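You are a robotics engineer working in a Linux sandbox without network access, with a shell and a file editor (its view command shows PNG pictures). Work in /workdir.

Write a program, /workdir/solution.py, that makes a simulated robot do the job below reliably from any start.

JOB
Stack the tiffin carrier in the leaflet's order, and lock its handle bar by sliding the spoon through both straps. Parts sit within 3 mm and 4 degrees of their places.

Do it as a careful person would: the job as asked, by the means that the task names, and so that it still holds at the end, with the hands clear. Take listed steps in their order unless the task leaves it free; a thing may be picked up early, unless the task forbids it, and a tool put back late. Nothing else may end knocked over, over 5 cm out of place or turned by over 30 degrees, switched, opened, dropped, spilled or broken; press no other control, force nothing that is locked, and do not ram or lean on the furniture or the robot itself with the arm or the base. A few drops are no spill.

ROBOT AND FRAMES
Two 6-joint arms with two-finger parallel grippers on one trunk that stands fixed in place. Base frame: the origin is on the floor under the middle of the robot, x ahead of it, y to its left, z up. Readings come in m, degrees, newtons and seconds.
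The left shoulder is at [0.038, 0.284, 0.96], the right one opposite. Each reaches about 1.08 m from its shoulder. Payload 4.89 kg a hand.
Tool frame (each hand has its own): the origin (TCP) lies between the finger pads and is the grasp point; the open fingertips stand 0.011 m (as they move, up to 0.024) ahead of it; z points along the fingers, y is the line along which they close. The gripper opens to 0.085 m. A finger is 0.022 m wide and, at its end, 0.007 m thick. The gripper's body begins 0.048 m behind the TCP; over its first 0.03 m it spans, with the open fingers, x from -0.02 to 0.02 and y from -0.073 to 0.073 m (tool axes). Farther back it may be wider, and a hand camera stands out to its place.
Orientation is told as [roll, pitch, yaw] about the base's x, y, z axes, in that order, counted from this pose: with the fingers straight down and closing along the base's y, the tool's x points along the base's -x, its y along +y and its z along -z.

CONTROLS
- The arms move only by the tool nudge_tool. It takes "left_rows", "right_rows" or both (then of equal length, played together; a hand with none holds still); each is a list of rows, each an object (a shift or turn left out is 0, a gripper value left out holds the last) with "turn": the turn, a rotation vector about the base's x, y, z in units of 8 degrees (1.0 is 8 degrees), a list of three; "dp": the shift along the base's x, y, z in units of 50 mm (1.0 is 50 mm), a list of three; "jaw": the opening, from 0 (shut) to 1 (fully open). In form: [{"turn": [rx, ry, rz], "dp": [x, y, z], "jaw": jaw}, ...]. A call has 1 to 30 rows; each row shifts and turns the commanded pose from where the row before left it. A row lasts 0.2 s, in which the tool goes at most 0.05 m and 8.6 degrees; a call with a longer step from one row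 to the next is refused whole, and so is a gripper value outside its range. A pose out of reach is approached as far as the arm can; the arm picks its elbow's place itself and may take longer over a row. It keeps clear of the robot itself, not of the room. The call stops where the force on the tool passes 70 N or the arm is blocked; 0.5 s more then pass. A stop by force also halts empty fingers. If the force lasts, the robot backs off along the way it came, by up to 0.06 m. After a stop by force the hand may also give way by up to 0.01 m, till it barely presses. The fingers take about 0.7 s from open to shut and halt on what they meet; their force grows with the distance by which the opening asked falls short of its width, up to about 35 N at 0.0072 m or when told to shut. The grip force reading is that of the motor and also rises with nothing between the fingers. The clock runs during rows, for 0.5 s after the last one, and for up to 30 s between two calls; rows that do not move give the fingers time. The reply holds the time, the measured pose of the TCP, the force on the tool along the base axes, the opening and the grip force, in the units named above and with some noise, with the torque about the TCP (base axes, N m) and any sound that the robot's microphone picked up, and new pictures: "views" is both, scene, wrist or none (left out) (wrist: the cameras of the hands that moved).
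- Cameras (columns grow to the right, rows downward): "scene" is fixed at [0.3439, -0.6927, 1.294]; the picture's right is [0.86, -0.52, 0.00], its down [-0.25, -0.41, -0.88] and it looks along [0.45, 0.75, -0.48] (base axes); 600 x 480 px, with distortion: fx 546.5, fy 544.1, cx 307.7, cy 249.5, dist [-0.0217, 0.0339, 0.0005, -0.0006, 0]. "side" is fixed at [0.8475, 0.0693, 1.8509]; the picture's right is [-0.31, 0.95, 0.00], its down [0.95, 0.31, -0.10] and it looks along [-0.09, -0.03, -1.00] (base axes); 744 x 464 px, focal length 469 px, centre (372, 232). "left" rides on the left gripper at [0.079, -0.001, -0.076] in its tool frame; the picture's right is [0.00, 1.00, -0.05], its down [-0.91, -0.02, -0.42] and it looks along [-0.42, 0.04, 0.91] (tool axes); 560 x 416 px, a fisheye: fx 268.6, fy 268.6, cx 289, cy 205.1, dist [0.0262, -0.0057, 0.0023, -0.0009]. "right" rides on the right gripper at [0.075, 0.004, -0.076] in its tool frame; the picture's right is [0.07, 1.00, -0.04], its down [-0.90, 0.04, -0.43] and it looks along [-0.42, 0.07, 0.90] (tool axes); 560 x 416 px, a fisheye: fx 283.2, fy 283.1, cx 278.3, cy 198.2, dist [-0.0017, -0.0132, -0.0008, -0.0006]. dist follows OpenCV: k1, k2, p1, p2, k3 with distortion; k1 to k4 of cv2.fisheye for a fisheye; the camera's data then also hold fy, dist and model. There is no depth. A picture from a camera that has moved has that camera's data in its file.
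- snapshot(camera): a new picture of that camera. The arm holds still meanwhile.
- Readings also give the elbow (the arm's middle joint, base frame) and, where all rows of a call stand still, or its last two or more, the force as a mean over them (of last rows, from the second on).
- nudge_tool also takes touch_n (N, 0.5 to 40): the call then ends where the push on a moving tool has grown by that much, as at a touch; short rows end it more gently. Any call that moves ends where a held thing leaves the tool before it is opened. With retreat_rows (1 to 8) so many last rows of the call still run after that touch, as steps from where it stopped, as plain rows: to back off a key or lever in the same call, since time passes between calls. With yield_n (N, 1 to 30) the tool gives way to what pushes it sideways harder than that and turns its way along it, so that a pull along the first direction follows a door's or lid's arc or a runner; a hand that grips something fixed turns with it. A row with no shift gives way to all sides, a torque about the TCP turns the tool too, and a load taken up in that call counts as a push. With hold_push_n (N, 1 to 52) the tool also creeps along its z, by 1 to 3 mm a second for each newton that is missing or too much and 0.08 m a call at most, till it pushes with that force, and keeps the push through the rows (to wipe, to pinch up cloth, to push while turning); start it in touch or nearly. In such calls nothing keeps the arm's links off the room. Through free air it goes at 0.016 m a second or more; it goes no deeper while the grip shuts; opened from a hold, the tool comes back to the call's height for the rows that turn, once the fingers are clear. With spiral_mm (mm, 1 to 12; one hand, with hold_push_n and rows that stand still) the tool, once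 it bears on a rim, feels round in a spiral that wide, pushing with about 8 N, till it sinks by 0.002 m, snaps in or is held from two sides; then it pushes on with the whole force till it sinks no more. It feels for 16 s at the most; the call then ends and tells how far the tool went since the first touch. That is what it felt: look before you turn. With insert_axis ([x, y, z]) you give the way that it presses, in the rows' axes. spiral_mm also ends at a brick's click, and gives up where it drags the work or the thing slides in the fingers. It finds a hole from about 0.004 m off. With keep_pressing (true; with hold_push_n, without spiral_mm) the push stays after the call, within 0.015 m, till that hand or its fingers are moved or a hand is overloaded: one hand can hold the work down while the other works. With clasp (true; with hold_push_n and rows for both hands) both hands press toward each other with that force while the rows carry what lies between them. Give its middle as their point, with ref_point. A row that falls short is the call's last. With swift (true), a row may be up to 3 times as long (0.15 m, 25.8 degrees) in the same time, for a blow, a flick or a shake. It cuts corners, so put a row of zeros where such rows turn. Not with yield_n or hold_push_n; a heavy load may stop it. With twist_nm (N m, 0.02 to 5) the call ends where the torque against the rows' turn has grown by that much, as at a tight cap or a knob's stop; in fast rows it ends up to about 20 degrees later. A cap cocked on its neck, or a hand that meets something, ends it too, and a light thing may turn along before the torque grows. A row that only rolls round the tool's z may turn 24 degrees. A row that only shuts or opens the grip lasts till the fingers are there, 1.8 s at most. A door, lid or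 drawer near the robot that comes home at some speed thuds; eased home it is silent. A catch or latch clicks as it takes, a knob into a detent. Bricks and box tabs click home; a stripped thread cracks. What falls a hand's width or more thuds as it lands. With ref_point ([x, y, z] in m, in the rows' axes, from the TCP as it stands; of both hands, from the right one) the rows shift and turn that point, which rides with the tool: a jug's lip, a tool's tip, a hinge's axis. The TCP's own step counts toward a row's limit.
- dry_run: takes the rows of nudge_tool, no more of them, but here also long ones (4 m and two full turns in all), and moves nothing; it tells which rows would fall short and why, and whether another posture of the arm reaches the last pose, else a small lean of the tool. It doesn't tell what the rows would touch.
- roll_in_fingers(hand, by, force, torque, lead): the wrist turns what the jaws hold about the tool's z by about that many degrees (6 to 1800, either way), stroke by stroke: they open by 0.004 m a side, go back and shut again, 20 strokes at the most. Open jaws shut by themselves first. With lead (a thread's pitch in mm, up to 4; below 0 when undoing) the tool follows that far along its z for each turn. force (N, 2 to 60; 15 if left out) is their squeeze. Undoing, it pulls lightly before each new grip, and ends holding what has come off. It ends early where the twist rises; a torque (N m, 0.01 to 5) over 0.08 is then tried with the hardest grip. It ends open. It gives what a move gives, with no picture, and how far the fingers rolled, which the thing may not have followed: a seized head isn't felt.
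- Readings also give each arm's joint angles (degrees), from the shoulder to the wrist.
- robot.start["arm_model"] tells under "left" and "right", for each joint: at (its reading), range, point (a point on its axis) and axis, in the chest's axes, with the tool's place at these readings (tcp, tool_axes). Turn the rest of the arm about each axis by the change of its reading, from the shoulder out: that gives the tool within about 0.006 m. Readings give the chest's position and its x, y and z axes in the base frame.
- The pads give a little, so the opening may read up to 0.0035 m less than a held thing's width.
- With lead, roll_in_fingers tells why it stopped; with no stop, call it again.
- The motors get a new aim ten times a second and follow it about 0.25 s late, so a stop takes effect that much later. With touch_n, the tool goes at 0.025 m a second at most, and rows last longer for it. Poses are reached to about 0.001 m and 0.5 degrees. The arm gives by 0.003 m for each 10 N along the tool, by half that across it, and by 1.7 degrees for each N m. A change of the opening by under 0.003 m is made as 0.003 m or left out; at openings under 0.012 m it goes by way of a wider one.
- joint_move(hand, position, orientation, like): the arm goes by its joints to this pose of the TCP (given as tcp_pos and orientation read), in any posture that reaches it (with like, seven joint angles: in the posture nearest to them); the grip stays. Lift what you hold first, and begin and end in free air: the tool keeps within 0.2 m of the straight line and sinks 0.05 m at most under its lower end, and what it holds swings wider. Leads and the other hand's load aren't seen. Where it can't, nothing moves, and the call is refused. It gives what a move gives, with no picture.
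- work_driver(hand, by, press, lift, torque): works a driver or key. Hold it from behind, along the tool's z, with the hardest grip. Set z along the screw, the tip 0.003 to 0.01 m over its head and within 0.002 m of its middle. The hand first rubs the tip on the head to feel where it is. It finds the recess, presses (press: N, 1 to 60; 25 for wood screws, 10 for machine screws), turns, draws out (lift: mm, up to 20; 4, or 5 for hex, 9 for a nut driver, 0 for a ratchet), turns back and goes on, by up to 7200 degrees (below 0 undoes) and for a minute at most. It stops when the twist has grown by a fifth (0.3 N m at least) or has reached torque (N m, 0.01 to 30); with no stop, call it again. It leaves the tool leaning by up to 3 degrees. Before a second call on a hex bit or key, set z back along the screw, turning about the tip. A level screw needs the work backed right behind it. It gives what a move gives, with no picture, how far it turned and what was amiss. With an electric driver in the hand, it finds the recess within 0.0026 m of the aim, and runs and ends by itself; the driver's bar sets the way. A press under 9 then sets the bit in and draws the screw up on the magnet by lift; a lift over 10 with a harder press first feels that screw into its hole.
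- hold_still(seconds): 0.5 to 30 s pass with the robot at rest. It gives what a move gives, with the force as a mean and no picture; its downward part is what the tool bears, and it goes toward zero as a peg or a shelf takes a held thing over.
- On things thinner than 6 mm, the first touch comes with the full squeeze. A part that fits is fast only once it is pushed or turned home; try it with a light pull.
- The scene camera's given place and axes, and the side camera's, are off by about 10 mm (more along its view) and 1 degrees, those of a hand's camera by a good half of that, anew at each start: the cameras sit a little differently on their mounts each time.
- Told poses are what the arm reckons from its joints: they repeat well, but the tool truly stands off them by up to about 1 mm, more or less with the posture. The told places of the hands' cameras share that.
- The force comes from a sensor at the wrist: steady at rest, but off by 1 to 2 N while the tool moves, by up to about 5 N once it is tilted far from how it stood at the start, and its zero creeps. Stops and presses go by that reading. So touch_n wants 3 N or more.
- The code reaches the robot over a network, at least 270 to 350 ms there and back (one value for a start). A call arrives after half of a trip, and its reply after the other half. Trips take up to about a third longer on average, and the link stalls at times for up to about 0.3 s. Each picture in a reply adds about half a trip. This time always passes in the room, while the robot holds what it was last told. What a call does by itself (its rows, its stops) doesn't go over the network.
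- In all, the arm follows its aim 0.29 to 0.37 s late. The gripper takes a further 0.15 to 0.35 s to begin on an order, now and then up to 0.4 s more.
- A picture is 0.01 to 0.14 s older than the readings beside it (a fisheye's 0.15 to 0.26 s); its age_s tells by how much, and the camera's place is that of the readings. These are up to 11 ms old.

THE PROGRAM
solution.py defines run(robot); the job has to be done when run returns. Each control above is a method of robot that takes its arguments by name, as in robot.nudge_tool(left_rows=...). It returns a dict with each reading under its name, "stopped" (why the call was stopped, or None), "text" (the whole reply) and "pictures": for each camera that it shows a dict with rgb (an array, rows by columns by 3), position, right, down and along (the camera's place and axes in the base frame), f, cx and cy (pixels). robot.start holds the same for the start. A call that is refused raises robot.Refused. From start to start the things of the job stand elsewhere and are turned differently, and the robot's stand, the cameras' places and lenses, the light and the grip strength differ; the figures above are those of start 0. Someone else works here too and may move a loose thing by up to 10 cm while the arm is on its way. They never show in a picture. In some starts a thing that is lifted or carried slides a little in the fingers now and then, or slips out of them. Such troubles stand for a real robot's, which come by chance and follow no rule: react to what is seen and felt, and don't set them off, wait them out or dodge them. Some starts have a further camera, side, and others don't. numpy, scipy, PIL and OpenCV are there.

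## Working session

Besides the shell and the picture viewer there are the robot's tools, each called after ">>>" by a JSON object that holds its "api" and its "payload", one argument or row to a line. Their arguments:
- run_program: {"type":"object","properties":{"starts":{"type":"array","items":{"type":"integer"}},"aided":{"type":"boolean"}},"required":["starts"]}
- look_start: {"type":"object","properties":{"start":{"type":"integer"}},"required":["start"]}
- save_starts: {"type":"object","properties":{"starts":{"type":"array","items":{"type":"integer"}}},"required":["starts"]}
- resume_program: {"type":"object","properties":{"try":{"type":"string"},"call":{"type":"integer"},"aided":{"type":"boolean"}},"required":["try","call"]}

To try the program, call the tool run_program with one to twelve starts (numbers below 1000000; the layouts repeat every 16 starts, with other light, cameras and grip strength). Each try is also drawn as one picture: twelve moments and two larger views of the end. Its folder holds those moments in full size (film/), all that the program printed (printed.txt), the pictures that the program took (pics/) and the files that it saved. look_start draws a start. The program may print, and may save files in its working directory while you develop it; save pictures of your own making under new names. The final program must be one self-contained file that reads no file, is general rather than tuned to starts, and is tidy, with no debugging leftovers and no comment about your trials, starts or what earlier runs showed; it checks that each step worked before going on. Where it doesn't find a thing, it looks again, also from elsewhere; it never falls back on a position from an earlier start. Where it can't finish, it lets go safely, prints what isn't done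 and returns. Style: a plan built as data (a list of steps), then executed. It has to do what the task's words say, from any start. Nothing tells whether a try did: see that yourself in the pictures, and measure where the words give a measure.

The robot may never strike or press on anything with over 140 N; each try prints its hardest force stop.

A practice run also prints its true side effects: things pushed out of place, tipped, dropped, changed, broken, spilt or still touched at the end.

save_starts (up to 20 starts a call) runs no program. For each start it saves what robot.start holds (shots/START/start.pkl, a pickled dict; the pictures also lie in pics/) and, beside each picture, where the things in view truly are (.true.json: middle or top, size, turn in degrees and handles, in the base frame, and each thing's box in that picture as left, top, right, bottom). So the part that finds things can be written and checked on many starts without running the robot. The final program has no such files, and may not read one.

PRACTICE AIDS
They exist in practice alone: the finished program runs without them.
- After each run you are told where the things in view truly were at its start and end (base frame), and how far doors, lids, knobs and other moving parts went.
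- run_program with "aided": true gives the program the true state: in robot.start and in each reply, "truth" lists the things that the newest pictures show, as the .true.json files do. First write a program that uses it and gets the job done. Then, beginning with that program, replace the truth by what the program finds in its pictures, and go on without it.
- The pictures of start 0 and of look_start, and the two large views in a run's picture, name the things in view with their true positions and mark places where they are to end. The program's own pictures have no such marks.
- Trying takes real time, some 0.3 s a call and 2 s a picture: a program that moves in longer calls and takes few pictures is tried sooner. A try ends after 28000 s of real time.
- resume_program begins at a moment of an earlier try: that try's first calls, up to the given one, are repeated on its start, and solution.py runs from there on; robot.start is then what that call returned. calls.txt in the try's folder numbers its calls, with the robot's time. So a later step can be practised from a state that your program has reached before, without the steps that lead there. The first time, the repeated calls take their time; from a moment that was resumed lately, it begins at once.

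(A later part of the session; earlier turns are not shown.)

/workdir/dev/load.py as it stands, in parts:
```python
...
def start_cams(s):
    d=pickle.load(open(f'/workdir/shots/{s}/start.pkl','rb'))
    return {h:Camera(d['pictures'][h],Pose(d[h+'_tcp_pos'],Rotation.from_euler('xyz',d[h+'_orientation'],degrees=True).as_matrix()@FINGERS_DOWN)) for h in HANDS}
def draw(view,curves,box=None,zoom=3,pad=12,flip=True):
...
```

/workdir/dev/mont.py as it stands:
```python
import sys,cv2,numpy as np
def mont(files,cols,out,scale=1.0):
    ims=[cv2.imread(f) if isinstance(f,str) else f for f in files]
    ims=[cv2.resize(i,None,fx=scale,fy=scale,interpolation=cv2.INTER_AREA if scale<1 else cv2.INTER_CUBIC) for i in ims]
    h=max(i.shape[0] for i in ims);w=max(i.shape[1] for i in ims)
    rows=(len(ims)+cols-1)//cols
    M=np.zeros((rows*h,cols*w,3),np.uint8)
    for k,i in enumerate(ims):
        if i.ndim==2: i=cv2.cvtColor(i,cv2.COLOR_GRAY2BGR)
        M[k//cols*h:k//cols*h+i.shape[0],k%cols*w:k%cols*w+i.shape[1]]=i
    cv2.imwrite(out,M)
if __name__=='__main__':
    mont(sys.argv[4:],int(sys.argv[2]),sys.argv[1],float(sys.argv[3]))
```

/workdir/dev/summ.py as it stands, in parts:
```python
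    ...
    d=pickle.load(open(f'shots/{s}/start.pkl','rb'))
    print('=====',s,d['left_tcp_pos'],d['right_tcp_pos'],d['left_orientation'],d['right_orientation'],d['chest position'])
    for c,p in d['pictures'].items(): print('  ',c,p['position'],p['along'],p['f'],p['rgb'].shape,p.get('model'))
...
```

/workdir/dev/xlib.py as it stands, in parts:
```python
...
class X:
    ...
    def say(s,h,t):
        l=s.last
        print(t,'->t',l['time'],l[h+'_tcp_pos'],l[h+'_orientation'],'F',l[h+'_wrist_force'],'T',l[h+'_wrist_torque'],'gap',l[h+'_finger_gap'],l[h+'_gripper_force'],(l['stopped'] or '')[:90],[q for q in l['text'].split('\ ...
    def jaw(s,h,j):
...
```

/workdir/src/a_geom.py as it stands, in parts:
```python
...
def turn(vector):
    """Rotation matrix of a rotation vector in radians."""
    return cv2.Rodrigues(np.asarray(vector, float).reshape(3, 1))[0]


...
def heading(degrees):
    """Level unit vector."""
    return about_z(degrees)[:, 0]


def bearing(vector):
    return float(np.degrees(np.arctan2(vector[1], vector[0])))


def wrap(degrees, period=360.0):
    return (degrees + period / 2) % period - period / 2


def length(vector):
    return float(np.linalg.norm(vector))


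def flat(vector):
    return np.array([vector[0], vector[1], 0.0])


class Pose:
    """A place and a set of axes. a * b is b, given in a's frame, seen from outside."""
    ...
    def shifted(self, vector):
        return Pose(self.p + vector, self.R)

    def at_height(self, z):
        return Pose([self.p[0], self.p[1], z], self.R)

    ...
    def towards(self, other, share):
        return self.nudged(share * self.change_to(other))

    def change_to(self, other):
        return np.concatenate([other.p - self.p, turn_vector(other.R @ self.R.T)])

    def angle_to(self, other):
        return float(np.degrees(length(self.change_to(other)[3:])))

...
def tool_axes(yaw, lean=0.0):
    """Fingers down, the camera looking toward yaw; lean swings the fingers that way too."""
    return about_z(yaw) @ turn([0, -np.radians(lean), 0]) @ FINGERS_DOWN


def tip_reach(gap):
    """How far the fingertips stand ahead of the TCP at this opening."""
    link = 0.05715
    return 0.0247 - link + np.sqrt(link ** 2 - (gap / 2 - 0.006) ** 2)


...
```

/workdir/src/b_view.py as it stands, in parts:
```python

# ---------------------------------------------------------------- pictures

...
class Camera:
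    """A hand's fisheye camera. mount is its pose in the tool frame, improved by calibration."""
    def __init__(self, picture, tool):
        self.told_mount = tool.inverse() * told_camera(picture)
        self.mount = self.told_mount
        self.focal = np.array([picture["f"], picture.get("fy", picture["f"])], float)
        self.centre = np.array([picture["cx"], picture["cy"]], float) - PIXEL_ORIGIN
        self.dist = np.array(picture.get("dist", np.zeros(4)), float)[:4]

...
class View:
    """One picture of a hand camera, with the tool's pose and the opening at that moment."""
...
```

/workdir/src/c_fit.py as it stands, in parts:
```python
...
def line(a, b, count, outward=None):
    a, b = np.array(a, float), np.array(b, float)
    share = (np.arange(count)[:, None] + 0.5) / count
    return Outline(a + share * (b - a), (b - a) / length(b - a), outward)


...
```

View /workdir/dev/m1.png

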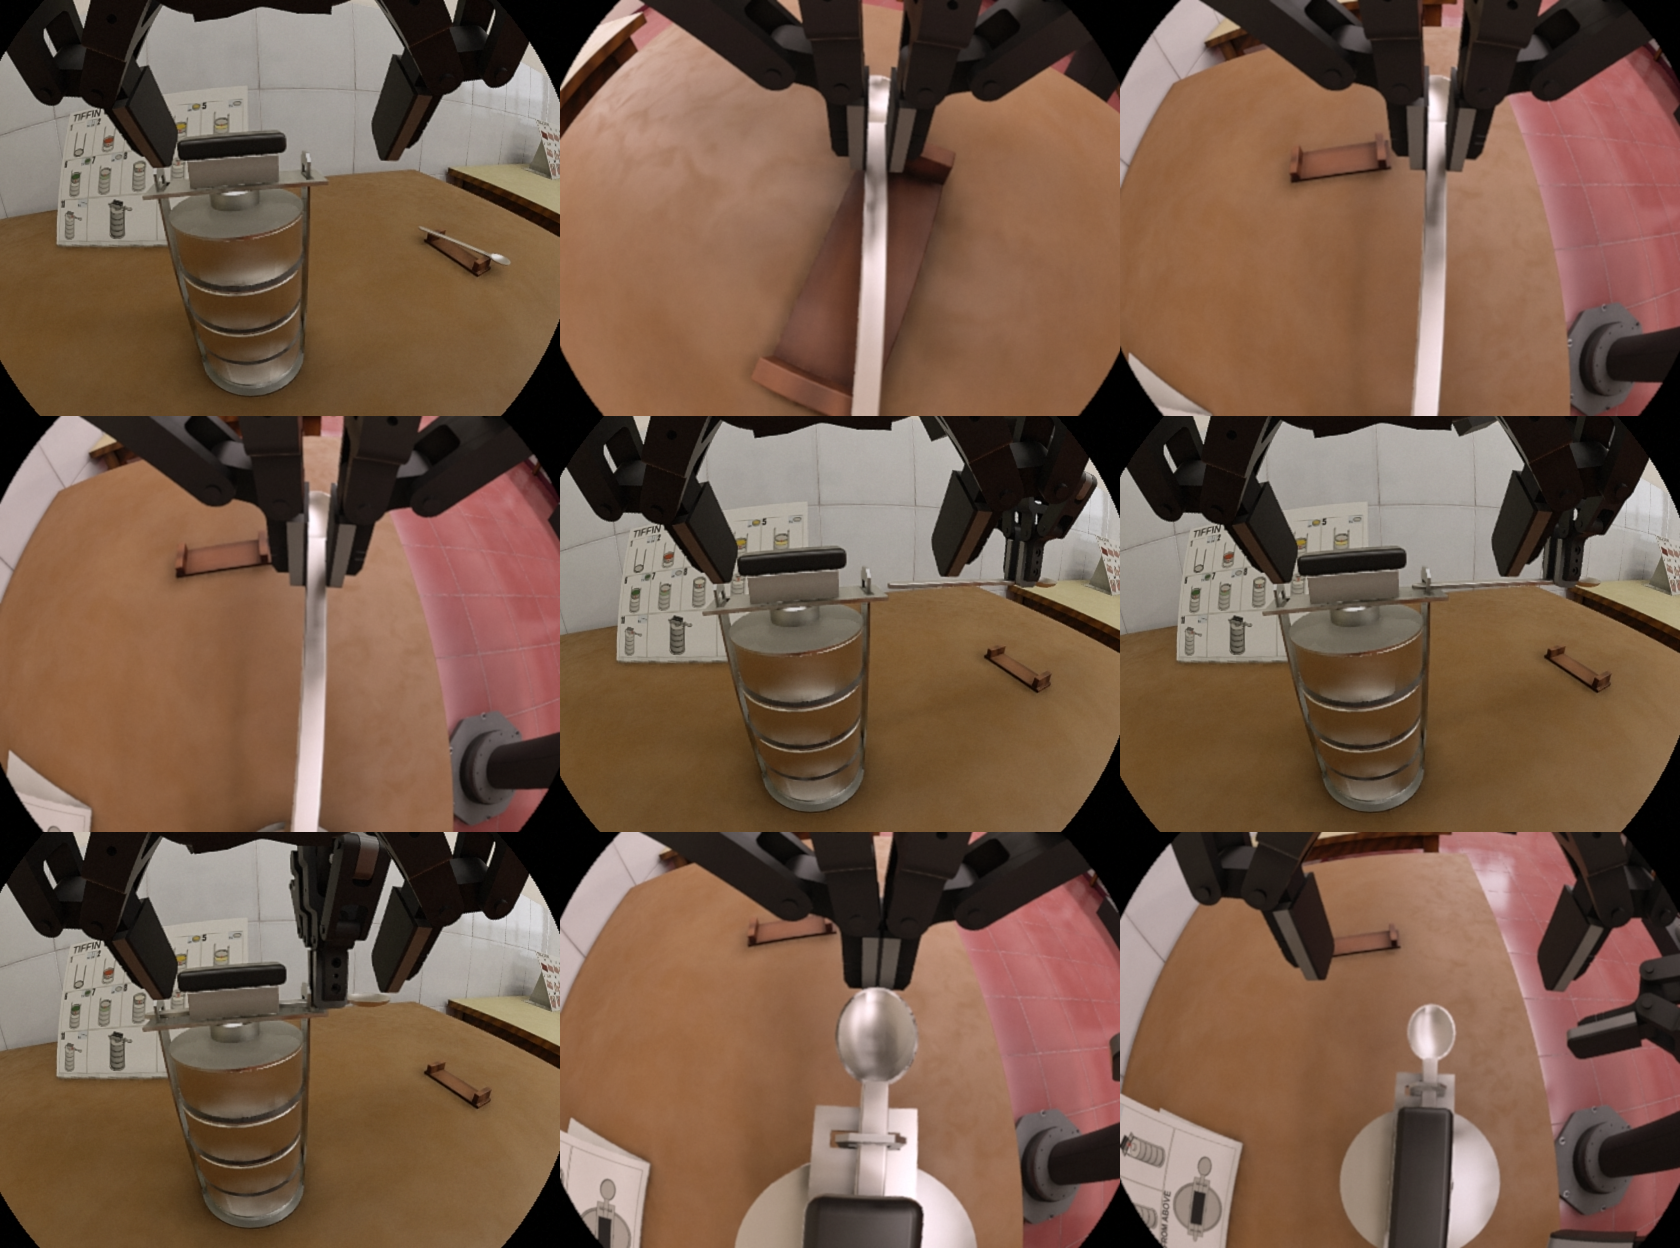

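```bash
cd /workdir && cat > src/d_arm.py <<'E'


# ---------------------------------------------------------------- arms

class Trouble(Exception):
    """A step did not work."""


class Solid:
    """A box, or an upright cylinder, about the origin of a pose."""

    def __init__(self, pose, half, cylinder=False):
        self.pose, self.half, self.cylinder = pose, np.asarray(half, float), cylinder

    def distance(self, points):
        local = np.abs((points - self.pose.p) @ self.pose.R)
        if self.cylinder:
            over = np.stack([np.hypot(local[..., 0], local[..., 1]), local[..., 2]], -1) - self.half[1:]
        else:
            over = local - self.half
        return np.linalg.norm(np.maximum(over, 0), axis=-1) + np.minimum(over.max(-1), 0)

    def hides(self, eye, points):
        """Whether the lines of sight pass through the solid, more than just by its skin."""
        half = self.half - np.minimum(0.0007, self.half / 3)
        start, way = (eye - self.pose.p) @ self.pose.R, (points - eye) @ self.pose.R + 1e-12
        ends = np.sort([(-half - start) / way, (half - start) / way], axis=0)
        enter, leave = ends[0].max(1), ends[1].min(1)
        if self.cylinder:
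            square = (way[:, :2] ** 2).sum(1)
            middle = -(way[:, :2] @ start[:2]) / square
            span = np.sqrt(np.maximum(middle ** 2 + (half[0] ** 2 - start[:2] @ start[:2]) / square, 0))
            enter, leave = np.maximum(enter, middle - span), np.minimum(leave, middle + span)
        return np.maximum(enter, 0) < np.minimum(leave, 1)


def gripper_balls(gap):
    """Balls (x, y, z, radius) that fill the gripper and its camera, in the tool frame."""
    half, tip = gap / 2, tip_reach(gap)
    balls = [(0, 0, z, 0.042) for z in (-0.088, -0.115, -0.145, -0.175)]
    balls += [(0.088, 0, -0.094, 0.028), (0.058, 0, -0.112, 0.02), (-0.04, 0, -0.11, 0.026), (-0.04, 0, -0.135, 0.026)]
    for side, x in itertools.product((-1, 1), (-1, 1)):
        balls += [(x * 0.006, side * (half + 0.004), tip - back, 0.006) for back in (0.005, 0.014)]
        balls += [(x * 0.005, side * (half + 0.007), tip - 0.027, 0.009)]
        balls += [(x * 0.006, side * (half + 0.017), tip - 0.048, 0.015)]
        balls += [(x * 0.005, side * (0.032 + half / 2), z, 0.019) for z in (-0.045, -0.068)]
    return np.array(balls)


class Arm:
    """One arm with its gripper and camera. Paths are lists of (x, y, z, swing x, swing y, yaw)."""

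    UPPER, LOWER, SIDEWAYS, WRIST, HAND = 0.425, 0.392, 0.134, 0.1, 0.242
    STRETCH, ROLL = 0.805, np.radians(170)

    def __init__(self, robot, hand):
        self.robot, self.hand = robot, hand
        self.side = 1 if hand == "left" else -1
        self.reading = robot.start
        self.base = np.add(robot.start["chest position"], robot.start["arm_model"][hand]["point"][0])
        self.aim = self.pose
        self.camera = Camera(self.picture(), self.pose)

    @property
    def pose(self):
        angles = Rotation.from_euler("xyz", self.reading[self.hand + "_orientation"], degrees=True)
        return Pose(self.reading[self.hand + "_tcp_pos"], angles.as_matrix() @ FINGERS_DOWN)

    @property
    def gap(self):
        return self.reading[self.hand + "_finger_gap"]

    def picture(self):
        return self.robot.snapshot(camera=self.hand)["pictures"][self.hand]

    def look(self):
        return View(self.picture(), self.camera, self.gap)

    def station(self, pose):
        """A pose as a path's point, its yaw counted so that the wrist never passes its stop."""
        axis = np.cross(-UP, pose.R[:, 2])
        swing = axis / max(length(axis), 1e-9) * np.arctan2(length(axis), -pose.R[2, 2])
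        ahead = bearing(pose.p - self.base) + 9 * self.side
        yaw = ahead + wrap(bearing(-turn(-swing) @ pose.R[:, 0]) - ahead)
        return np.array([*pose.p, *swing[:2], np.radians(yaw)])

    @staticmethod
    def trace(path, step, degrees):
        """Places and axes of the tool along a path, its start included."""
        stations = [path[0]]
        for a, b in zip(path, path[1:]):
            angle = np.degrees(length(b[3:5] - a[3:5]) + abs(b[5] - a[5]))
            count = int(np.ceil(max(length(b[:3] - a[:3]) / step, angle / degrees, 1)))
            stations += list(np.linspace(a, b, count + 1)[1:])
        stations = np.array(stations)
        axes = Rotation.from_rotvec(stations[:, 3:] * [1, 1, 0]) * Rotation.from_rotvec(stations[:, 3:] * UP)
        return stations[:, :3], axes.as_matrix() @ FINGERS_DOWN

    def body(self, places, axes, carried):
        """For each tool pose: balls along the arm and what it carries, their radii, and the reach to spare."""
        knuckle = places - self.HAND * axes[:, :, 2]
        out = knuckle - self.base
        lead = np.arcsin(np.clip(self.SIDEWAYS / np.hypot(out[:, 0], out[:, 1]), -1, 1))
        angle = np.arctan2(out[:, 1], out[:, 0]) + self.side * lead
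        across = np.column_stack([-np.sin(angle), np.cos(angle), 0 * angle])
        stem = np.cross(axes[:, :, 2], across)
        slant = np.linalg.norm(stem, axis=1)
        stem /= slant[:, None] + 1e-9
        outer = self.side * across
        bend = knuckle - self.WRIST * stem
        wrist = bend + self.SIDEWAYS * outer
        span = np.linalg.norm(wrist - self.base, axis=1)[:, None]
        chord = (wrist - self.base) / span
        foot = (span ** 2 + self.UPPER ** 2 - self.LOWER ** 2) / (2 * span)
        elbow = self.base + foot * chord + np.sqrt(np.maximum(self.UPPER ** 2 - foot ** 2, 0)) * np.cross(chord, across)
        links = [(elbow, wrist, 12), (wrist + 0.02 * outer, bend, 5), (bend - 0.025 * stem, knuckle, 4),
                 (knuckle - 0.025 * axes[:, :, 2], knuckle + 0.045 * axes[:, :, 2], 3)]
        centres = [np.linspace(a, b, count, axis=1) for a, b, count in links]
        centres = np.concatenate(centres + [carried[:, :3] @ axes.transpose(0, 2, 1) + places[:, None]], 1)
        radii = np.concatenate([np.full(centres.shape[1] - len(carried), 0.046), carried[:, 3]])
        free = (-(stem * axes[:, :, 0]).sum(1) > np.cos(self.ROLL)) & (slant > 0.4)
        return centres, radii, np.where(free, self.STRETCH - span[:, 0], -1.0)

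    def play(self, rows, **options):
        self.reading = self.robot.nudge_tool(**{self.hand + "_rows": rows}, **options)
        return self.reading["stopped"]

    def follow(self, path, step=0.04, degrees=8.0, gap=None, touch=None):
        """Moves along a path that starts at the aim. Returns why the arm stopped early, or None."""
        poses = [Pose(p, R) for p, R in zip(*self.trace(path, step, degrees))]
        changes = [a.change_to(b) for a, b in zip(poses, poses[1:])]
        rows = [{"dp": (c[:3] / 0.05).tolist(), "turn": (np.degrees(c[3:]) / 8).tolist()} for c in changes]
        if gap is not None:
            rows[0]["jaw"] = float(np.clip(gap / FULL_GAP, 0, 1))
        rows.append({"dp": [0.0, 0.0, 0.0]})
        options = {} if touch is None else {"touch_n": touch}
        stopped = None
        while rows and not stopped:
            stopped, rows = self.play(rows[:30], **options), rows[30:]
        if not stopped and (length(self.pose.p - poses[-1].p) > 0.006 or self.pose.angle_to(poses[-1]) > 3):
            stopped = "the arm fell short"
        self.aim = self.pose if stopped else poses[-1].towards(self.pose, 0.5)
        return stopped

    def move(self, goal, **manner):
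        """Moves in a straight line."""
        return self.follow([self.station(self.aim), self.station(goal)], **manner)

    def open_to(self, gap):
        self.play([{"jaw": float(np.clip(gap / FULL_GAP, 0, 1))}])
E
sed -i 's/ - PIXEL_ORIGIN//' src/b_view.py; sed -i '/PIXEL_ORIGIN/d' dev/load.py
cat > dev/t5.py <<'E'
from load import *
import json
class R:
    def __init__(s,n): s.start=pickle.load(open(f'/workdir/shots/{n}/start.pkl','rb'))
    def snapshot(s,camera): return s.start
r=R(0); A={h:Arm(r,h) for h in HANDS}
for h,a in A.items():
    c,rad,sp=a.body(a.pose.p[None],a.pose.R[None],gripper_balls(0.085)); print(c[0,[0,11,16,20]]-[0,0,.96],sp,a.station(a.pose))
for s in range(16):
    T=[]
    for f in glob.glob(f'/workdir/shots/{s}/pics/*.true.json'):
        for t in json.load(open(f))['things']:
            if not any(q['centre']==t['centre'] for q in T): T.append(t)
    out=[]
    for t in T:
        p=np.array([*t['centre'][:2],t['foot_top_z'][1]+0.05])
        sp=max(a.body(p[None],FINGERS_DOWN[None],gripper_balls(0.085))[2][0] for a in A.values())
        if sp<0.0 and 'leaf' not in t['name'] and 'rest' not in t['name']: out.append((t['name'].split()[-1],t['centre'][:2],round(float(sp),3)))
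    print(s,len(T),out)
E
cd dev && python3 t5.py
```

```text
[[0.0619069  0.41983734 0.42489688]
 [0.44232497 0.35765441 0.35362719]
 [0.42070829 0.22540949 0.35362719]
 [0.51939853 0.20927763 0.35359963]] [0.28062852] [ 5.19400000e-01  2.09700000e-01  1.07160000e+00  1.74531862e-03
 -6.09233602e-06 -3.49065850e-03]
[[ 0.07271445 -0.41738528  0.4247112 ]
 [ 0.45591561 -0.33976267  0.39650473]
 [ 0.42931239 -0.20843     0.39650473]
 [ 0.52732163 -0.18857689  0.39629926]] [0.23911219] [ 0.5269     -0.189       1.1143     -0.00174837  0.00174228  0.00174685]
0 11 [('lid', [0.913, -0.072], -0.012)]
1 12 []
2 11 []
3 12 [('lid', [0.971, -0.228], -0.022), ('bar', [1.022, 0.508], -0.059)]
4 11 [('plate', [0.93, -0.107], -0.013)]
5 12 [('frame', [0.91, 0.048], -0.056)]
6 12 [('frame', [0.915, 0.117], -0.037), ('plate', [0.927, -0.082], -0.02)]
7 12 []
8 11 [('tier', [0.942, 0.104], -0.032), ('lid', [0.982, -0.157], -0.051)]
9 12 []
10 11 [('frame', [0.911, 0.044], -0.062)]
11 12 [('frame', [0.853, -0.057], -0.001), ('plate', [0.969, 0.258], -0.012)]
12 12 []
13 12 [('plate', [0.953, -0.075], -0.047)]
14 11 [('plate', [0.881, 0.004], -0.009)]
15 11 [('plate', [0.917, 0.073], -0.014)]
```

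```bash
cd /workdir && cat > dev/collect.py <<'E'

import pickle
def run(robot):
    A={h:Arm(robot,h) for h in HANDS}; log=[]; T=[]
    def snap(a,tag):
        r=robot.snapshot(camera=a.hand); log.append((tag,a.hand,a.gap,r['pictures'][a.hand]))
        for t in r['truth']:
            if not any(length(np.subtract(q['centre'],t['centre']))<0.003 and q['name']==t['name'] for q in T): t['at']=len(log)-1; T.append(t)
    def go(a,p,**k):
        s=a.move(p,**k)
        if s: print('STOP',a.hand,p.p,s[:100])
    def spare(a,p): return a.body(p.p[None],p.R[None],gripper_balls(0.085))[2][0]
    park={h:Pose([0.48,0.36*a.side,1.08],tool_axes(0)) for h,a in A.items()}
    for h,a in A.items(): go(a,park[h])
    for h,a in A.items():
        for x,y,z,yaw,lean in [(0.60,0.36,1.14,0,0),(0.78,0.52,1.12,-80,0),(0.74,0.30,1.12,0,-22),(0.77,0.18,1.12,-80,0),(0.76,0.14,1.12,70,0),(0.70,0.12,1.10,0,30)]:
            R=tool_axes(yaw*a.side,lean); go(a,Pose(np.array([x,y*a.side,z])-R@a.camera.mount.p,R)); snap(a,'survey')
        go(a,park[h])
    done=set()
    for h,a in A.items():
        for t in sorted(T[:],key=lambda t:-abs(t['centre'][1])):
            kind=t['name'].split()[-1]; c=np.array([*t['centre'][:2],t['foot_top_z'][1]])
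            if c[1]*a.side<0 or kind in('rest','leaflet') or (h,kind) in done: continue
            done.add((h,kind))
            yaws={'spoon':[t['yaw']+180+50,t['yaw']+180-50],'frame':[-50,50]}.get(kind,[-30*a.side])
            near=min(length(flat(c-q['centre'])) for q in T if 'frame' in q['name'])
            for yaw in yaws:
                R=tool_axes(yaw,0); p=Pose(c+UP*0.08-heading(yaw)*0.03,R)
                if near<0.17 and kind!='frame': p=p.at_height(1.0)
                while min(spare(a,p),spare(a,p.at_height(1.01))+0.008)<0: p=p.shifted(-heading(bearing(p.p-a.base))*0.01)
                if kind!='frame' and min(length(flat(p.p-q['centre'])) for q in T if 'frame' in q['name'])<0.17: p=p.at_height(1.0)
                go(a,p.at_height(max(1.01,p.p[2]))); go(a,p); snap(a,kind); go(a,p.at_height(max(1.01,p.p[2])))
        go(a,park[h])
    pickle.dump(dict(log=log,truth=T,start={k:v for k,v in robot.start.items()}),open('data.pkl','wb'))
    print(len(log),len(T),[(t['centre'],t['yaw'],t['size'],t['tilt']) for t in T if 'leaf' in t['name']])
E
cat src/*.py dev/collect.py > solution.py
```

```text
(no output)
```

>>> {"api": "run_program", "payload": {
  "starts": [32,33],
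  "aided": true
}}

```text
start 32: the program ran to its end; ended at 135 s after 68 calls; force stops 0; side effects: none; picture: runs/009_start32/film.png
truly, at the start (base frame, m): tiffin carrier frame middle [0.748, 0.074, 0.842], turned 179.0 degrees; tomato rice tier middle [0.641, 0.178, 0.766], turned -81.0 degrees; divider plate middle [0.877, 0.23, 0.75], turned -90.0 degrees; lemon rice tier middle [0.741, -0.207, 0.766], turned -96.0 degrees; divider plate middle [0.844, 0.38, 0.75], turned -149.0 degrees; green beans tier middle [0.673, -0.095, 0.766], turned -20.0 degrees; divider plate middle [0.887, 0.057, 0.75], turned 178.0 degrees; curd rice tier middle [0.628, 0.368, 0.766], turned 33.0 degrees; tiffin carrier lid middle [0.913, -0.072, 0.756], turned 101.0 degrees; handle bar middle [0.726, 0.354, 0.762], turned 93.0 degrees; locking spoon middle [0.857, -0.336, 0.767], turned -153.0 degrees
truly, at the end (base frame, m): tiffin carrier frame middle [0.748, 0.074, 0.842], turned 179.0 degrees; tomato rice tier middle [0.641, 0.178, 0.766], turned -81.0 degrees; divider plate middle [0.877, 0.23, 0.75], turned -90.0 degrees; lemon rice tier middle [0.741, -0.207, 0.766], turned -96.0 degrees; divider plate middle [0.844, 0.38, 0.75], turned -149.0 degrees; green beans tier middle [0.673, -0.095, 0.766], turned -20.0 degrees; divider plate middle [0.887, 0.057, 0.75], turned 178.0 degrees; curd rice tier middle [0.628, 0.368, 0.766], turned 33.0 degrees; tiffin carrier lid middle [0.913, -0.072, 0.756], turned 101.0 degrees; handle bar middle [0.726, 0.354, 0.762], turned 93.0 degrees; locking spoon middle [0.857, -0.336, 0.767], turned -153.0 degrees
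21 13 [([1.106, 0.194, 0.878], -97.0, [0.421, 0.193, 0.266], 0)]

start 33: the program ran to its end; ended at 137 s after 72 calls; force stops 0; side effects: none; picture: runs/009_start33/film.png
truly, at the start (base frame, m): tiffin carrier frame middle [0.821, 0.096, 0.847], turned -94.0 degrees; tomato rice tier middle [0.702, -0.045, 0.77], turned 3.0 degrees; divider plate middle [0.849, 0.237, 0.753], turned -101.0 degrees; lemon rice tier middle [0.664, 0.314, 0.77], turned -165.0 degrees; divider plate middle [0.89, 0.359, 0.753], turned -164.0 degrees; green beans tier middle [0.664, 0.086, 0.77], turned -130.0 degrees; divider plate middle [0.839, -0.051, 0.753], turned -12.0 degrees; curd rice tier middle [0.634, -0.214, 0.77], turned 42.0 degrees; tiffin carrier lid middle [0.837, -0.198, 0.76], turned -91.0 degrees; handle bar middle [0.847, 0.509, 0.765], turned 171.0 degrees; locking spoon middle [0.819, -0.322, 0.772], turned 157.0 degrees; wooden spoon rest middle [0.821, -0.323, 0.759], turned 157.0 degrees
truly, at the end (base frame, m): tiffin carrier frame middle [0.821, 0.096, 0.847], turned -94.0 degrees; tomato rice tier middle [0.702, -0.045, 0.77], turned 3.0 degrees; divider plate middle [0.849, 0.237, 0.753], turned -101.0 degrees; lemon rice tier middle [0.664, 0.314, 0.77], turned -165.0 degrees; divider plate middle [0.89, 0.359, 0.753], turned -164.0 degrees; green beans tier middle [0.664, 0.086, 0.77], turned -130.0 degrees; divider plate middle [0.839, -0.051, 0.753], turned -12.0 degrees; curd rice tier middle [0.634, -0.214, 0.77], turned 42.0 degrees; tiffin carrier lid middle [0.837, -0.198, 0.76], turned -91.0 degrees; handle bar middle [0.847, 0.509, 0.765], turned 171.0 degrees; locking spoon middle [0.819, -0.322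, 0.772], turned 157.0 degrees
22 13 [([1.114, 0.004, 0.885], -108.0, [0.435, 0.199, 0.275], 0)]
```

```bash
cd /workdir && cat > dev/show.py <<'E'
import pickle,numpy as np,sys
sys.path.insert(0,'/workdir/dev')
from mont import mont
L=pickle.load(open(sys.argv[1]+'/data.pkl','rb'))['log']
ids=eval(sys.argv[2]); 
mont([np.ascontiguousarray(L[i][3]['rgb'][::-1,::-1,::-1]) for i in ids],int(sys.argv[3]),'/workdir/dev/m1.png',float(sys.argv[4]))
E
python3 dev/show.py runs/009_start33 'range(22)' 6 0.55
```

```text
(no output)
```

View /workdir/dev/m1.png

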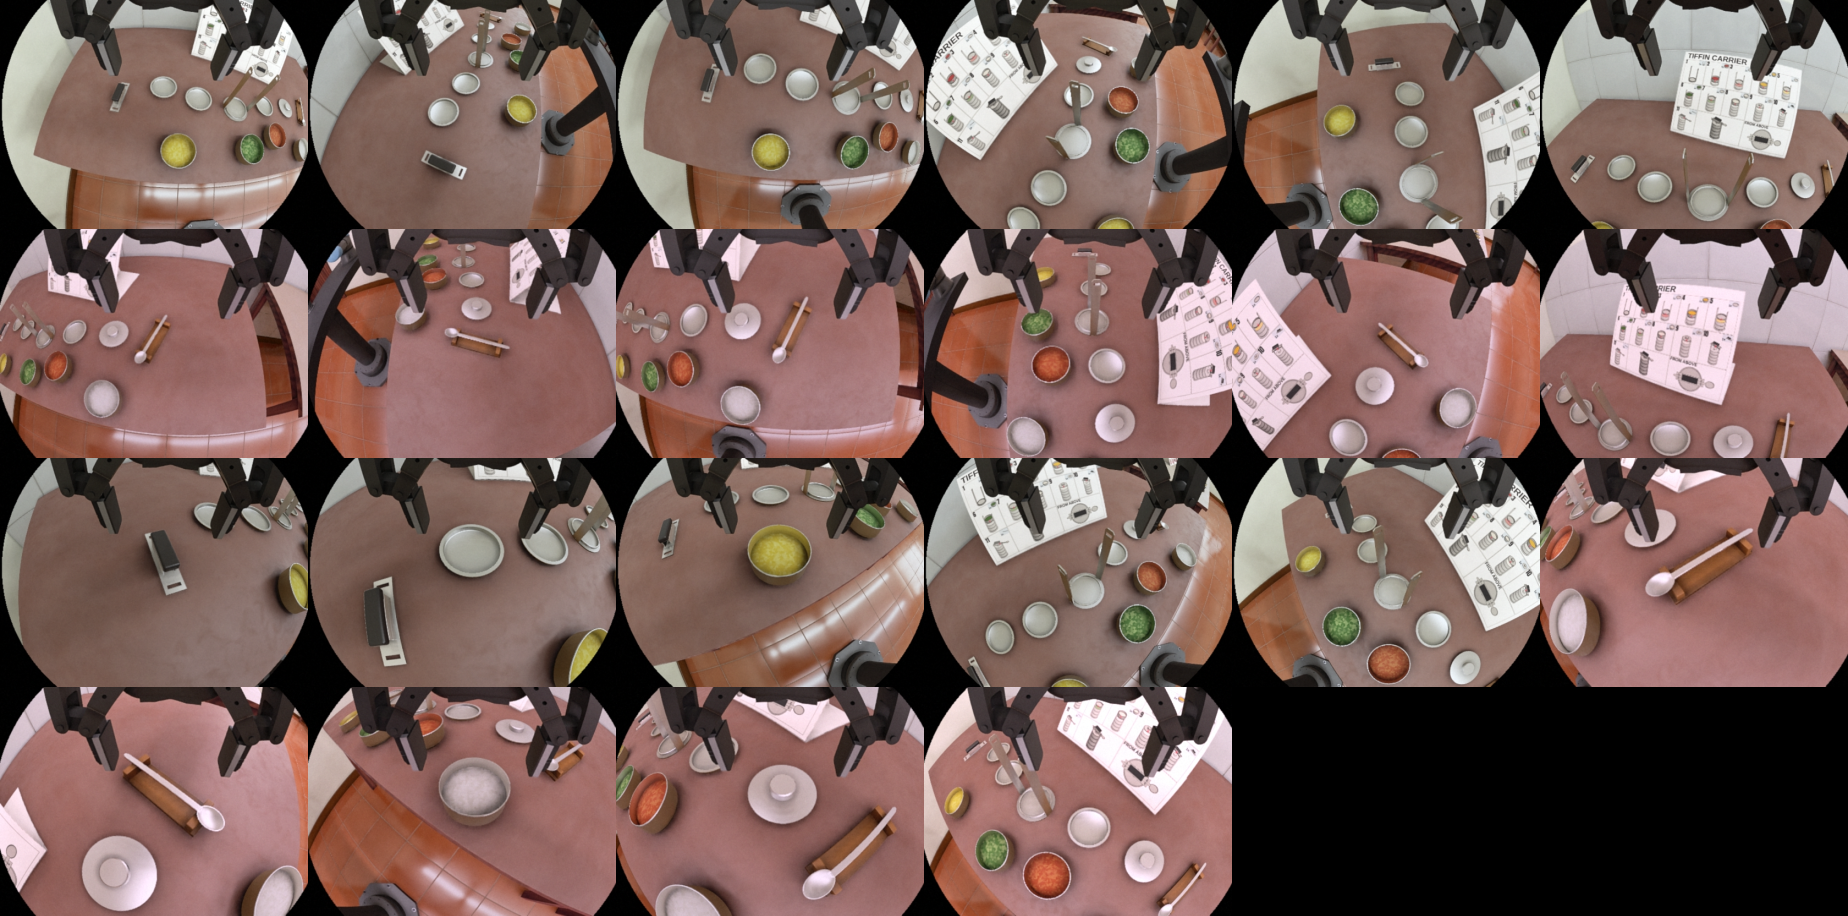

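>>> {"api": "run_program", "payload": {
  "starts": [34,35,36,37,38,39,40],
  "aided": true
}}

```text
start 34: the program ran to its end; ended at 140 s after 72 calls; force stops 0; side effects: none; picture: runs/010_start34/film.png
truly, at the start (base frame, m): tiffin carrier frame middle [0.85, 0.128, 0.839], turned 164.0 degrees; tomato rice tier middle [0.706, -0.027, 0.762], turned 14.0 degrees; divider plate middle [0.828, 0.265, 0.745], turned -161.0 degrees; lemon rice tier middle [0.639, 0.339, 0.762], turned -111.0 degrees; divider plate middle [0.815, 0.38, 0.745], turned -70.0 degrees; green beans tier middle [0.649, 0.164, 0.762], turned 25.0 degrees; divider plate middle [0.877, -0.063, 0.745], turned 179.0 degrees; curd rice tier middle [0.671, -0.165, 0.762], turned 90.0 degrees; tiffin carrier lid middle [0.929, -0.164, 0.752], turned 161.0 degrees; handle bar middle [0.748, 0.465, 0.757], turned -156.0 degrees; locking spoon middle [0.9, -0.31, 0.762], turned -151.0 degrees
truly, at the end (base frame, m): tiffin carrier frame middle [0.85, 0.128, 0.839], turned 164.0 degrees; tomato rice tier middle [0.706, -0.027, 0.762], turned 14.0 degrees; divider plate middle [0.828, 0.265, 0.745], turned -161.0 degrees; lemon rice tier middle [0.639, 0.339, 0.762], turned -111.0 degrees; divider plate middle [0.815, 0.38, 0.745], turned -70.0 degrees; green beans tier middle [0.649, 0.164, 0.762], turned 25.0 degrees; divider plate middle [0.877, -0.063, 0.745], turned 179.0 degrees; curd rice tier middle [0.671, -0.165, 0.762], turned 90.0 degrees; tiffin carrier lid middle [0.929, -0.164, 0.752], turned 161.0 degrees; handle bar middle [0.748, 0.465, 0.757], turned -156.0 degrees; locking spoon middle [0.9, -0.31, 0.762], turned -151.0 degrees
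22 13 [([1.128, 0.17, 0.883], -87.0, [0.453, 0.208, 0.286], 0)]

start 35: the program ran to its end; ended at 142 s after 72 calls; force stops 0; side effects: none; picture: runs/010_start35/film.png
truly, at the start (base frame, m): tiffin carrier frame middle [0.717, 0.094, 0.843], turned -90.0 degrees; tomato rice tier middle [0.743, 0.423, 0.767], turned -148.0 degrees; divider plate middle [0.885, 0.267, 0.75], turned 17.0 degrees; lemon rice tier middle [0.733, -0.126, 0.767], turned 172.0 degrees; divider plate middle [0.915, 0.385, 0.75], turned -86.0 degrees; green beans tier middle [0.695, 0.298, 0.767], turned 107.0 degrees; divider plate middle [0.887, -0.101, 0.75], turned -86.0 degrees; curd rice tier middle [0.878, 0.069, 0.767], turned 168.0 degrees; tiffin carrier lid middle [0.971, -0.228, 0.757], turned -99.0 degrees; handle bar middle [1.022, 0.508, 0.762], turned -60.0 degrees; locking spoon middle [0.812, -0.333, 0.767], turned 150.0 degrees; wooden spoon rest middle [0.815, -0.336, 0.756], turned 135.0 degrees
truly, at the end (base frame, m): tiffin carrier frame middle [0.717, 0.094, 0.843], turned -90.0 degrees; tomato rice tier middle [0.743, 0.423, 0.767], turned -148.0 degrees; divider plate middle [0.885, 0.267, 0.75], turned 17.0 degrees; lemon rice tier middle [0.733, -0.126, 0.767], turned 172.0 degrees; divider plate middle [0.915, 0.385, 0.75], turned -86.0 degrees; green beans tier middle [0.695, 0.298, 0.767], turned 107.0 degrees; divider plate middle [0.887, -0.101, 0.75], turned -86.0 degrees; curd rice tier middle [0.878, 0.069, 0.767], turned 168.0 degrees; tiffin carrier lid middle [0.971, -0.228, 0.757], turned -99.0 degrees; handle bar middle [1.022, 0.508, 0.762], turned -60.0 degrees; locking spoon middle [0.812, -0.333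, 0.767], turned 150.0 degrees
22 13 [([1.173, 0.113, 0.872], -87.0, [0.404, 0.185, 0.255], 0)]

start 36: the program ran to its end; ended at 140 s after 72 calls; force stops 0; side effects: none; picture: runs/010_start36/film.png
truly, at the start (base frame, m): tiffin carrier frame middle [0.826, 0.041, 0.835], turned -104.0 degrees; tomato rice tier middle [0.751, -0.18, 0.759], turned -119.0 degrees; divider plate middle [0.882, 0.214, 0.743], turned 27.0 degrees; lemon rice tier middle [0.706, 0.317, 0.759], turned 80.0 degrees; divider plate middle [0.815, 0.352, 0.743], turned 9.0 degrees; green beans tier middle [0.754, 0.22, 0.759], turned -98.0 degrees; divider plate middle [0.93, -0.107, 0.743], turned -74.0 degrees; curd rice tier middle [0.721, -0.005, 0.759], turned -98.0 degrees; tiffin carrier lid middle [0.897, -0.23, 0.749], turned -85.0 degrees; handle bar middle [0.694, 0.439, 0.755], turned -1.0 degrees; locking spoon middle [0.81, -0.338, 0.759], turned -177.0 degrees
truly, at the end (base frame, m): tiffin carrier frame middle [0.826, 0.041, 0.835], turned -104.0 degrees; tomato rice tier middle [0.751, -0.18, 0.759], turned -119.0 degrees; divider plate middle [0.882, 0.214, 0.743], turned 27.0 degrees; lemon rice tier middle [0.706, 0.317, 0.759], turned 80.0 degrees; divider plate middle [0.815, 0.352, 0.743], turned 9.0 degrees; green beans tier middle [0.754, 0.22, 0.759], turned -98.0 degrees; divider plate middle [0.93, -0.107, 0.743], turned -74.0 degrees; curd rice tier middle [0.721, -0.005, 0.759], turned -98.0 degrees; tiffin carrier lid middle [0.897, -0.23, 0.749], turned -85.0 degrees; handle bar middle [0.694, 0.439, 0.755], turned -1.0 degrees; locking spoon middle [0.81, -0.338, 0.759], turned -177.0 degrees
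22 13 [([1.14, 0.07, 0.866], -89.0, [0.406, 0.186, 0.256], 0)]

start 37: the program ran to its end; ended at 140 s after 72 calls; force stops 0; side effects: none; picture: runs/010_start37/film.png
truly, at the start (base frame, m): tiffin carrier frame middle [0.91, 0.048, 0.834], turned 166.0 degrees; tomato rice tier middle [0.661, -0.235, 0.755], turned -93.0 degrees; divider plate middle [0.879, 0.235, 0.737], turned -92.0 degrees; lemon rice tier middle [0.691, -0.12, 0.755], turned -75.0 degrees; divider plate middle [0.798, 0.404, 0.737], turned -93.0 degrees; green beans tier middle [0.716, 0.227, 0.755], turned 46.0 degrees; divider plate middle [0.894, -0.107, 0.737], turned -102.0 degrees; curd rice tier middle [0.766, 0.092, 0.755], turned 43.0 degrees; tiffin carrier lid middle [0.915, -0.273, 0.744], turned -104.0 degrees; handle bar middle [0.912, 0.553, 0.75], turned 138.0 degrees; locking spoon middle [0.792, -0.387, 0.756], turned -161.0 degrees; wooden spoon rest middle [0.793, -0.386, 0.743], turned -161.0 degrees
truly, at the end (base frame, m): tiffin carrier frame middle [0.91, 0.048, 0.834], turned 166.0 degrees; tomato rice tier middle [0.661, -0.235, 0.755], turned -93.0 degrees; divider plate middle [0.879, 0.235, 0.737], turned -92.0 degrees; lemon rice tier middle [0.691, -0.12, 0.755], turned -75.0 degrees; divider plate middle [0.798, 0.404, 0.737], turned -93.0 degrees; green beans tier middle [0.716, 0.227, 0.755], turned 46.0 degrees; divider plate middle [0.894, -0.107, 0.737], turned -102.0 degrees; curd rice tier middle [0.766, 0.092, 0.755], turned 43.0 degrees; tiffin carrier lid middle [0.915, -0.273, 0.744], turned -104.0 degrees; handle bar middle [0.912, 0.553, 0.75], turned 138.0 degrees; locking spoon middle [0.792,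 -0.387, 0.756], turned -161.0 degrees
22 13 [([1.152, 0.046, 0.863], -111.0, [0.414, 0.19, 0.262], 0)]

start 38: the program ran to its end; ended at 139 s after 72 calls; force stops 0; side effects: none; picture: runs/010_start38/film.png
truly, at the start (base frame, m): tiffin carrier frame middle [0.915, 0.117, 0.842], turned 174.0 degrees; tomato rice tier middle [0.805, -0.029, 0.765], turned -135.0 degrees; divider plate middle [0.721, 0.289, 0.748], turned -86.0 degrees; lemon rice tier middle [0.661, 0.113, 0.765], turned 87.0 degrees; divider plate middle [0.89, 0.346, 0.748], turned -122.0 degrees; green beans tier middle [0.821, -0.428, 0.765], turned 48.0 degrees; divider plate middle [0.927, -0.082, 0.748], turned -107.0 degrees; curd rice tier middle [0.651, 0.469, 0.765], turned -22.0 degrees; tiffin carrier lid middle [0.907, -0.199, 0.755], turned 118.0 degrees; handle bar middle [0.883, 0.463, 0.76], turned -2.0 degrees; locking spoon middle [0.725, -0.246, 0.764], turned -148.0 degrees; wooden spoon rest middle [0.732, -0.243, 0.753], turned -166.0 degrees
truly, at the end (base frame, m): tiffin carrier frame middle [0.915, 0.117, 0.842], turned 174.0 degrees; tomato rice tier middle [0.805, -0.029, 0.765], turned -135.0 degrees; divider plate middle [0.721, 0.289, 0.748], turned -86.0 degrees; lemon rice tier middle [0.661, 0.113, 0.765], turned 87.0 degrees; divider plate middle [0.89, 0.346, 0.748], turned -122.0 degrees; green beans tier middle [0.821, -0.428, 0.765], turned 48.0 degrees; divider plate middle [0.927, -0.082, 0.748], turned -107.0 degrees; curd rice tier middle [0.651, 0.469, 0.765], turned -22.0 degrees; tiffin carrier lid middle [0.907, -0.199, 0.755], turned 118.0 degrees; handle bar middle [0.883, 0.463, 0.76], turned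 -2.0 degrees; locking spoon middle [0.725, -0.246, 0.764], turned -148.0 degrees; wooden spoon rest middle [0.732, -0.243, 0.753], turned -166.0 degrees
22 13 [([1.147, 0.123, 0.875], -94.0, [0.418, 0.192, 0.264], 0)]

start 39: the program ran to its end; ended at 134 s after 72 calls; force stops 0; side effects: none; picture: runs/010_start39/film.png
truly, at the start (base frame, m): tiffin carrier frame middle [0.724, -0.031, 0.846], turned 99.0 degrees; tomato rice tier middle [0.728, 0.124, 0.767], turned -17.0 degrees; divider plate middle [0.858, 0.047, 0.75], turned 98.0 degrees; lemon rice tier middle [0.691, 0.31, 0.767], turned -108.0 degrees; divider plate middle [0.899, 0.225, 0.75], turned 42.0 degrees; green beans tier middle [0.667, -0.276, 0.767], turned 103.0 degrees; divider plate middle [0.89, -0.076, 0.75], turned -37.0 degrees; curd rice tier middle [0.758, -0.18, 0.767], turned 0.0 degrees; tiffin carrier lid middle [0.925, -0.204, 0.757], turned 11.0 degrees; handle bar middle [0.769, 0.44, 0.762], turned -80.0 degrees; locking spoon middle [0.73, -0.396, 0.766], turned -162.0 degrees; wooden spoon rest middle [0.732, -0.395, 0.755], turned -162.0 degrees
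truly, at the end (base frame, m): tiffin carrier frame middle [0.724, -0.031, 0.846], turned 99.0 degrees; tomato rice tier middle [0.728, 0.124, 0.767], turned -17.0 degrees; divider plate middle [0.858, 0.047, 0.75], turned 98.0 degrees; lemon rice tier middle [0.691, 0.31, 0.767], turned -108.0 degrees; divider plate middle [0.899, 0.225, 0.75], turned 42.0 degrees; green beans tier middle [0.667, -0.276, 0.767], turned 103.0 degrees; divider plate middle [0.89, -0.076, 0.75], turned -37.0 degrees; curd rice tier middle [0.758, -0.18, 0.767], turned 0.0 degrees; tiffin carrier lid middle [0.925, -0.204, 0.757], turned 11.0 degrees; handle bar middle [0.769, 0.44, 0.762], turned -80.0 degrees; locking spoon middle [0.73, -0.396, 0.766], turned -162.0 degrees; wooden spoon rest middle [0.732, -0.395, 0.755], turned -162.0 degrees
22 13 [([1.131, -0.117, 0.869], -81.0, [0.394, 0.181, 0.249], 0)]

start 40: the program ran to its end; ended at 136 s after 72 calls; force stops 0; side effects: none; picture: runs/010_start40/film.png
truly, at the start (base frame, m): tiffin carrier frame middle [0.803, 0.132, 0.85], turned -100.0 degrees; tomato rice tier middle [0.699, -0.191, 0.772], turned -144.0 degrees; divider plate middle [0.934, 0.306, 0.755], turned 18.0 degrees; lemon rice tier middle [0.942, 0.104, 0.772], turned 2.0 degrees; divider plate middle [0.952, 0.448, 0.755], turned -72.0 degrees; green beans tier middle [0.69, 0.031, 0.772], turned 156.0 degrees; divider plate middle [0.822, -0.048, 0.755], turned 80.0 degrees; curd rice tier middle [0.771, 0.273, 0.772], turned -106.0 degrees; tiffin carrier lid middle [0.982, -0.157, 0.762], turned 169.0 degrees; handle bar middle [0.748, 0.423, 0.767], turned 39.0 degrees; locking spoon middle [0.882, -0.31, 0.773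], turned -175.0 degrees; wooden spoon rest middle [0.884, -0.31, 0.761], turned -175.0 degrees
truly, at the end (base frame, m): tiffin carrier frame middle [0.803, 0.132, 0.85], turned -100.0 degrees; tomato rice tier middle [0.699, -0.191, 0.772], turned -144.0 degrees; divider plate middle [0.934, 0.306, 0.755], turned 18.0 degrees; lemon rice tier middle [0.942, 0.104, 0.772], turned 2.0 degrees; divider plate middle [0.952, 0.448, 0.755], turned -72.0 degrees; green beans tier middle [0.69, 0.031, 0.772], turned 156.0 degrees; divider plate middle [0.822, -0.048, 0.755], turned 80.0 degrees; curd rice tier middle [0.771, 0.273, 0.772], turned -106.0 degrees; tiffin carrier lid middle [0.982, -0.157, 0.762], turned 169.0 degrees; handle bar middle [0.748, 0.423, 0.767], turned 39.0 degrees; locking spoon middle [0.882, -0.31, 0.773], turned -175.0 degrees
22 13 [([1.182, 0.14, 0.887], -86.0, [0.435, 0.199, 0.275], 0)]
```

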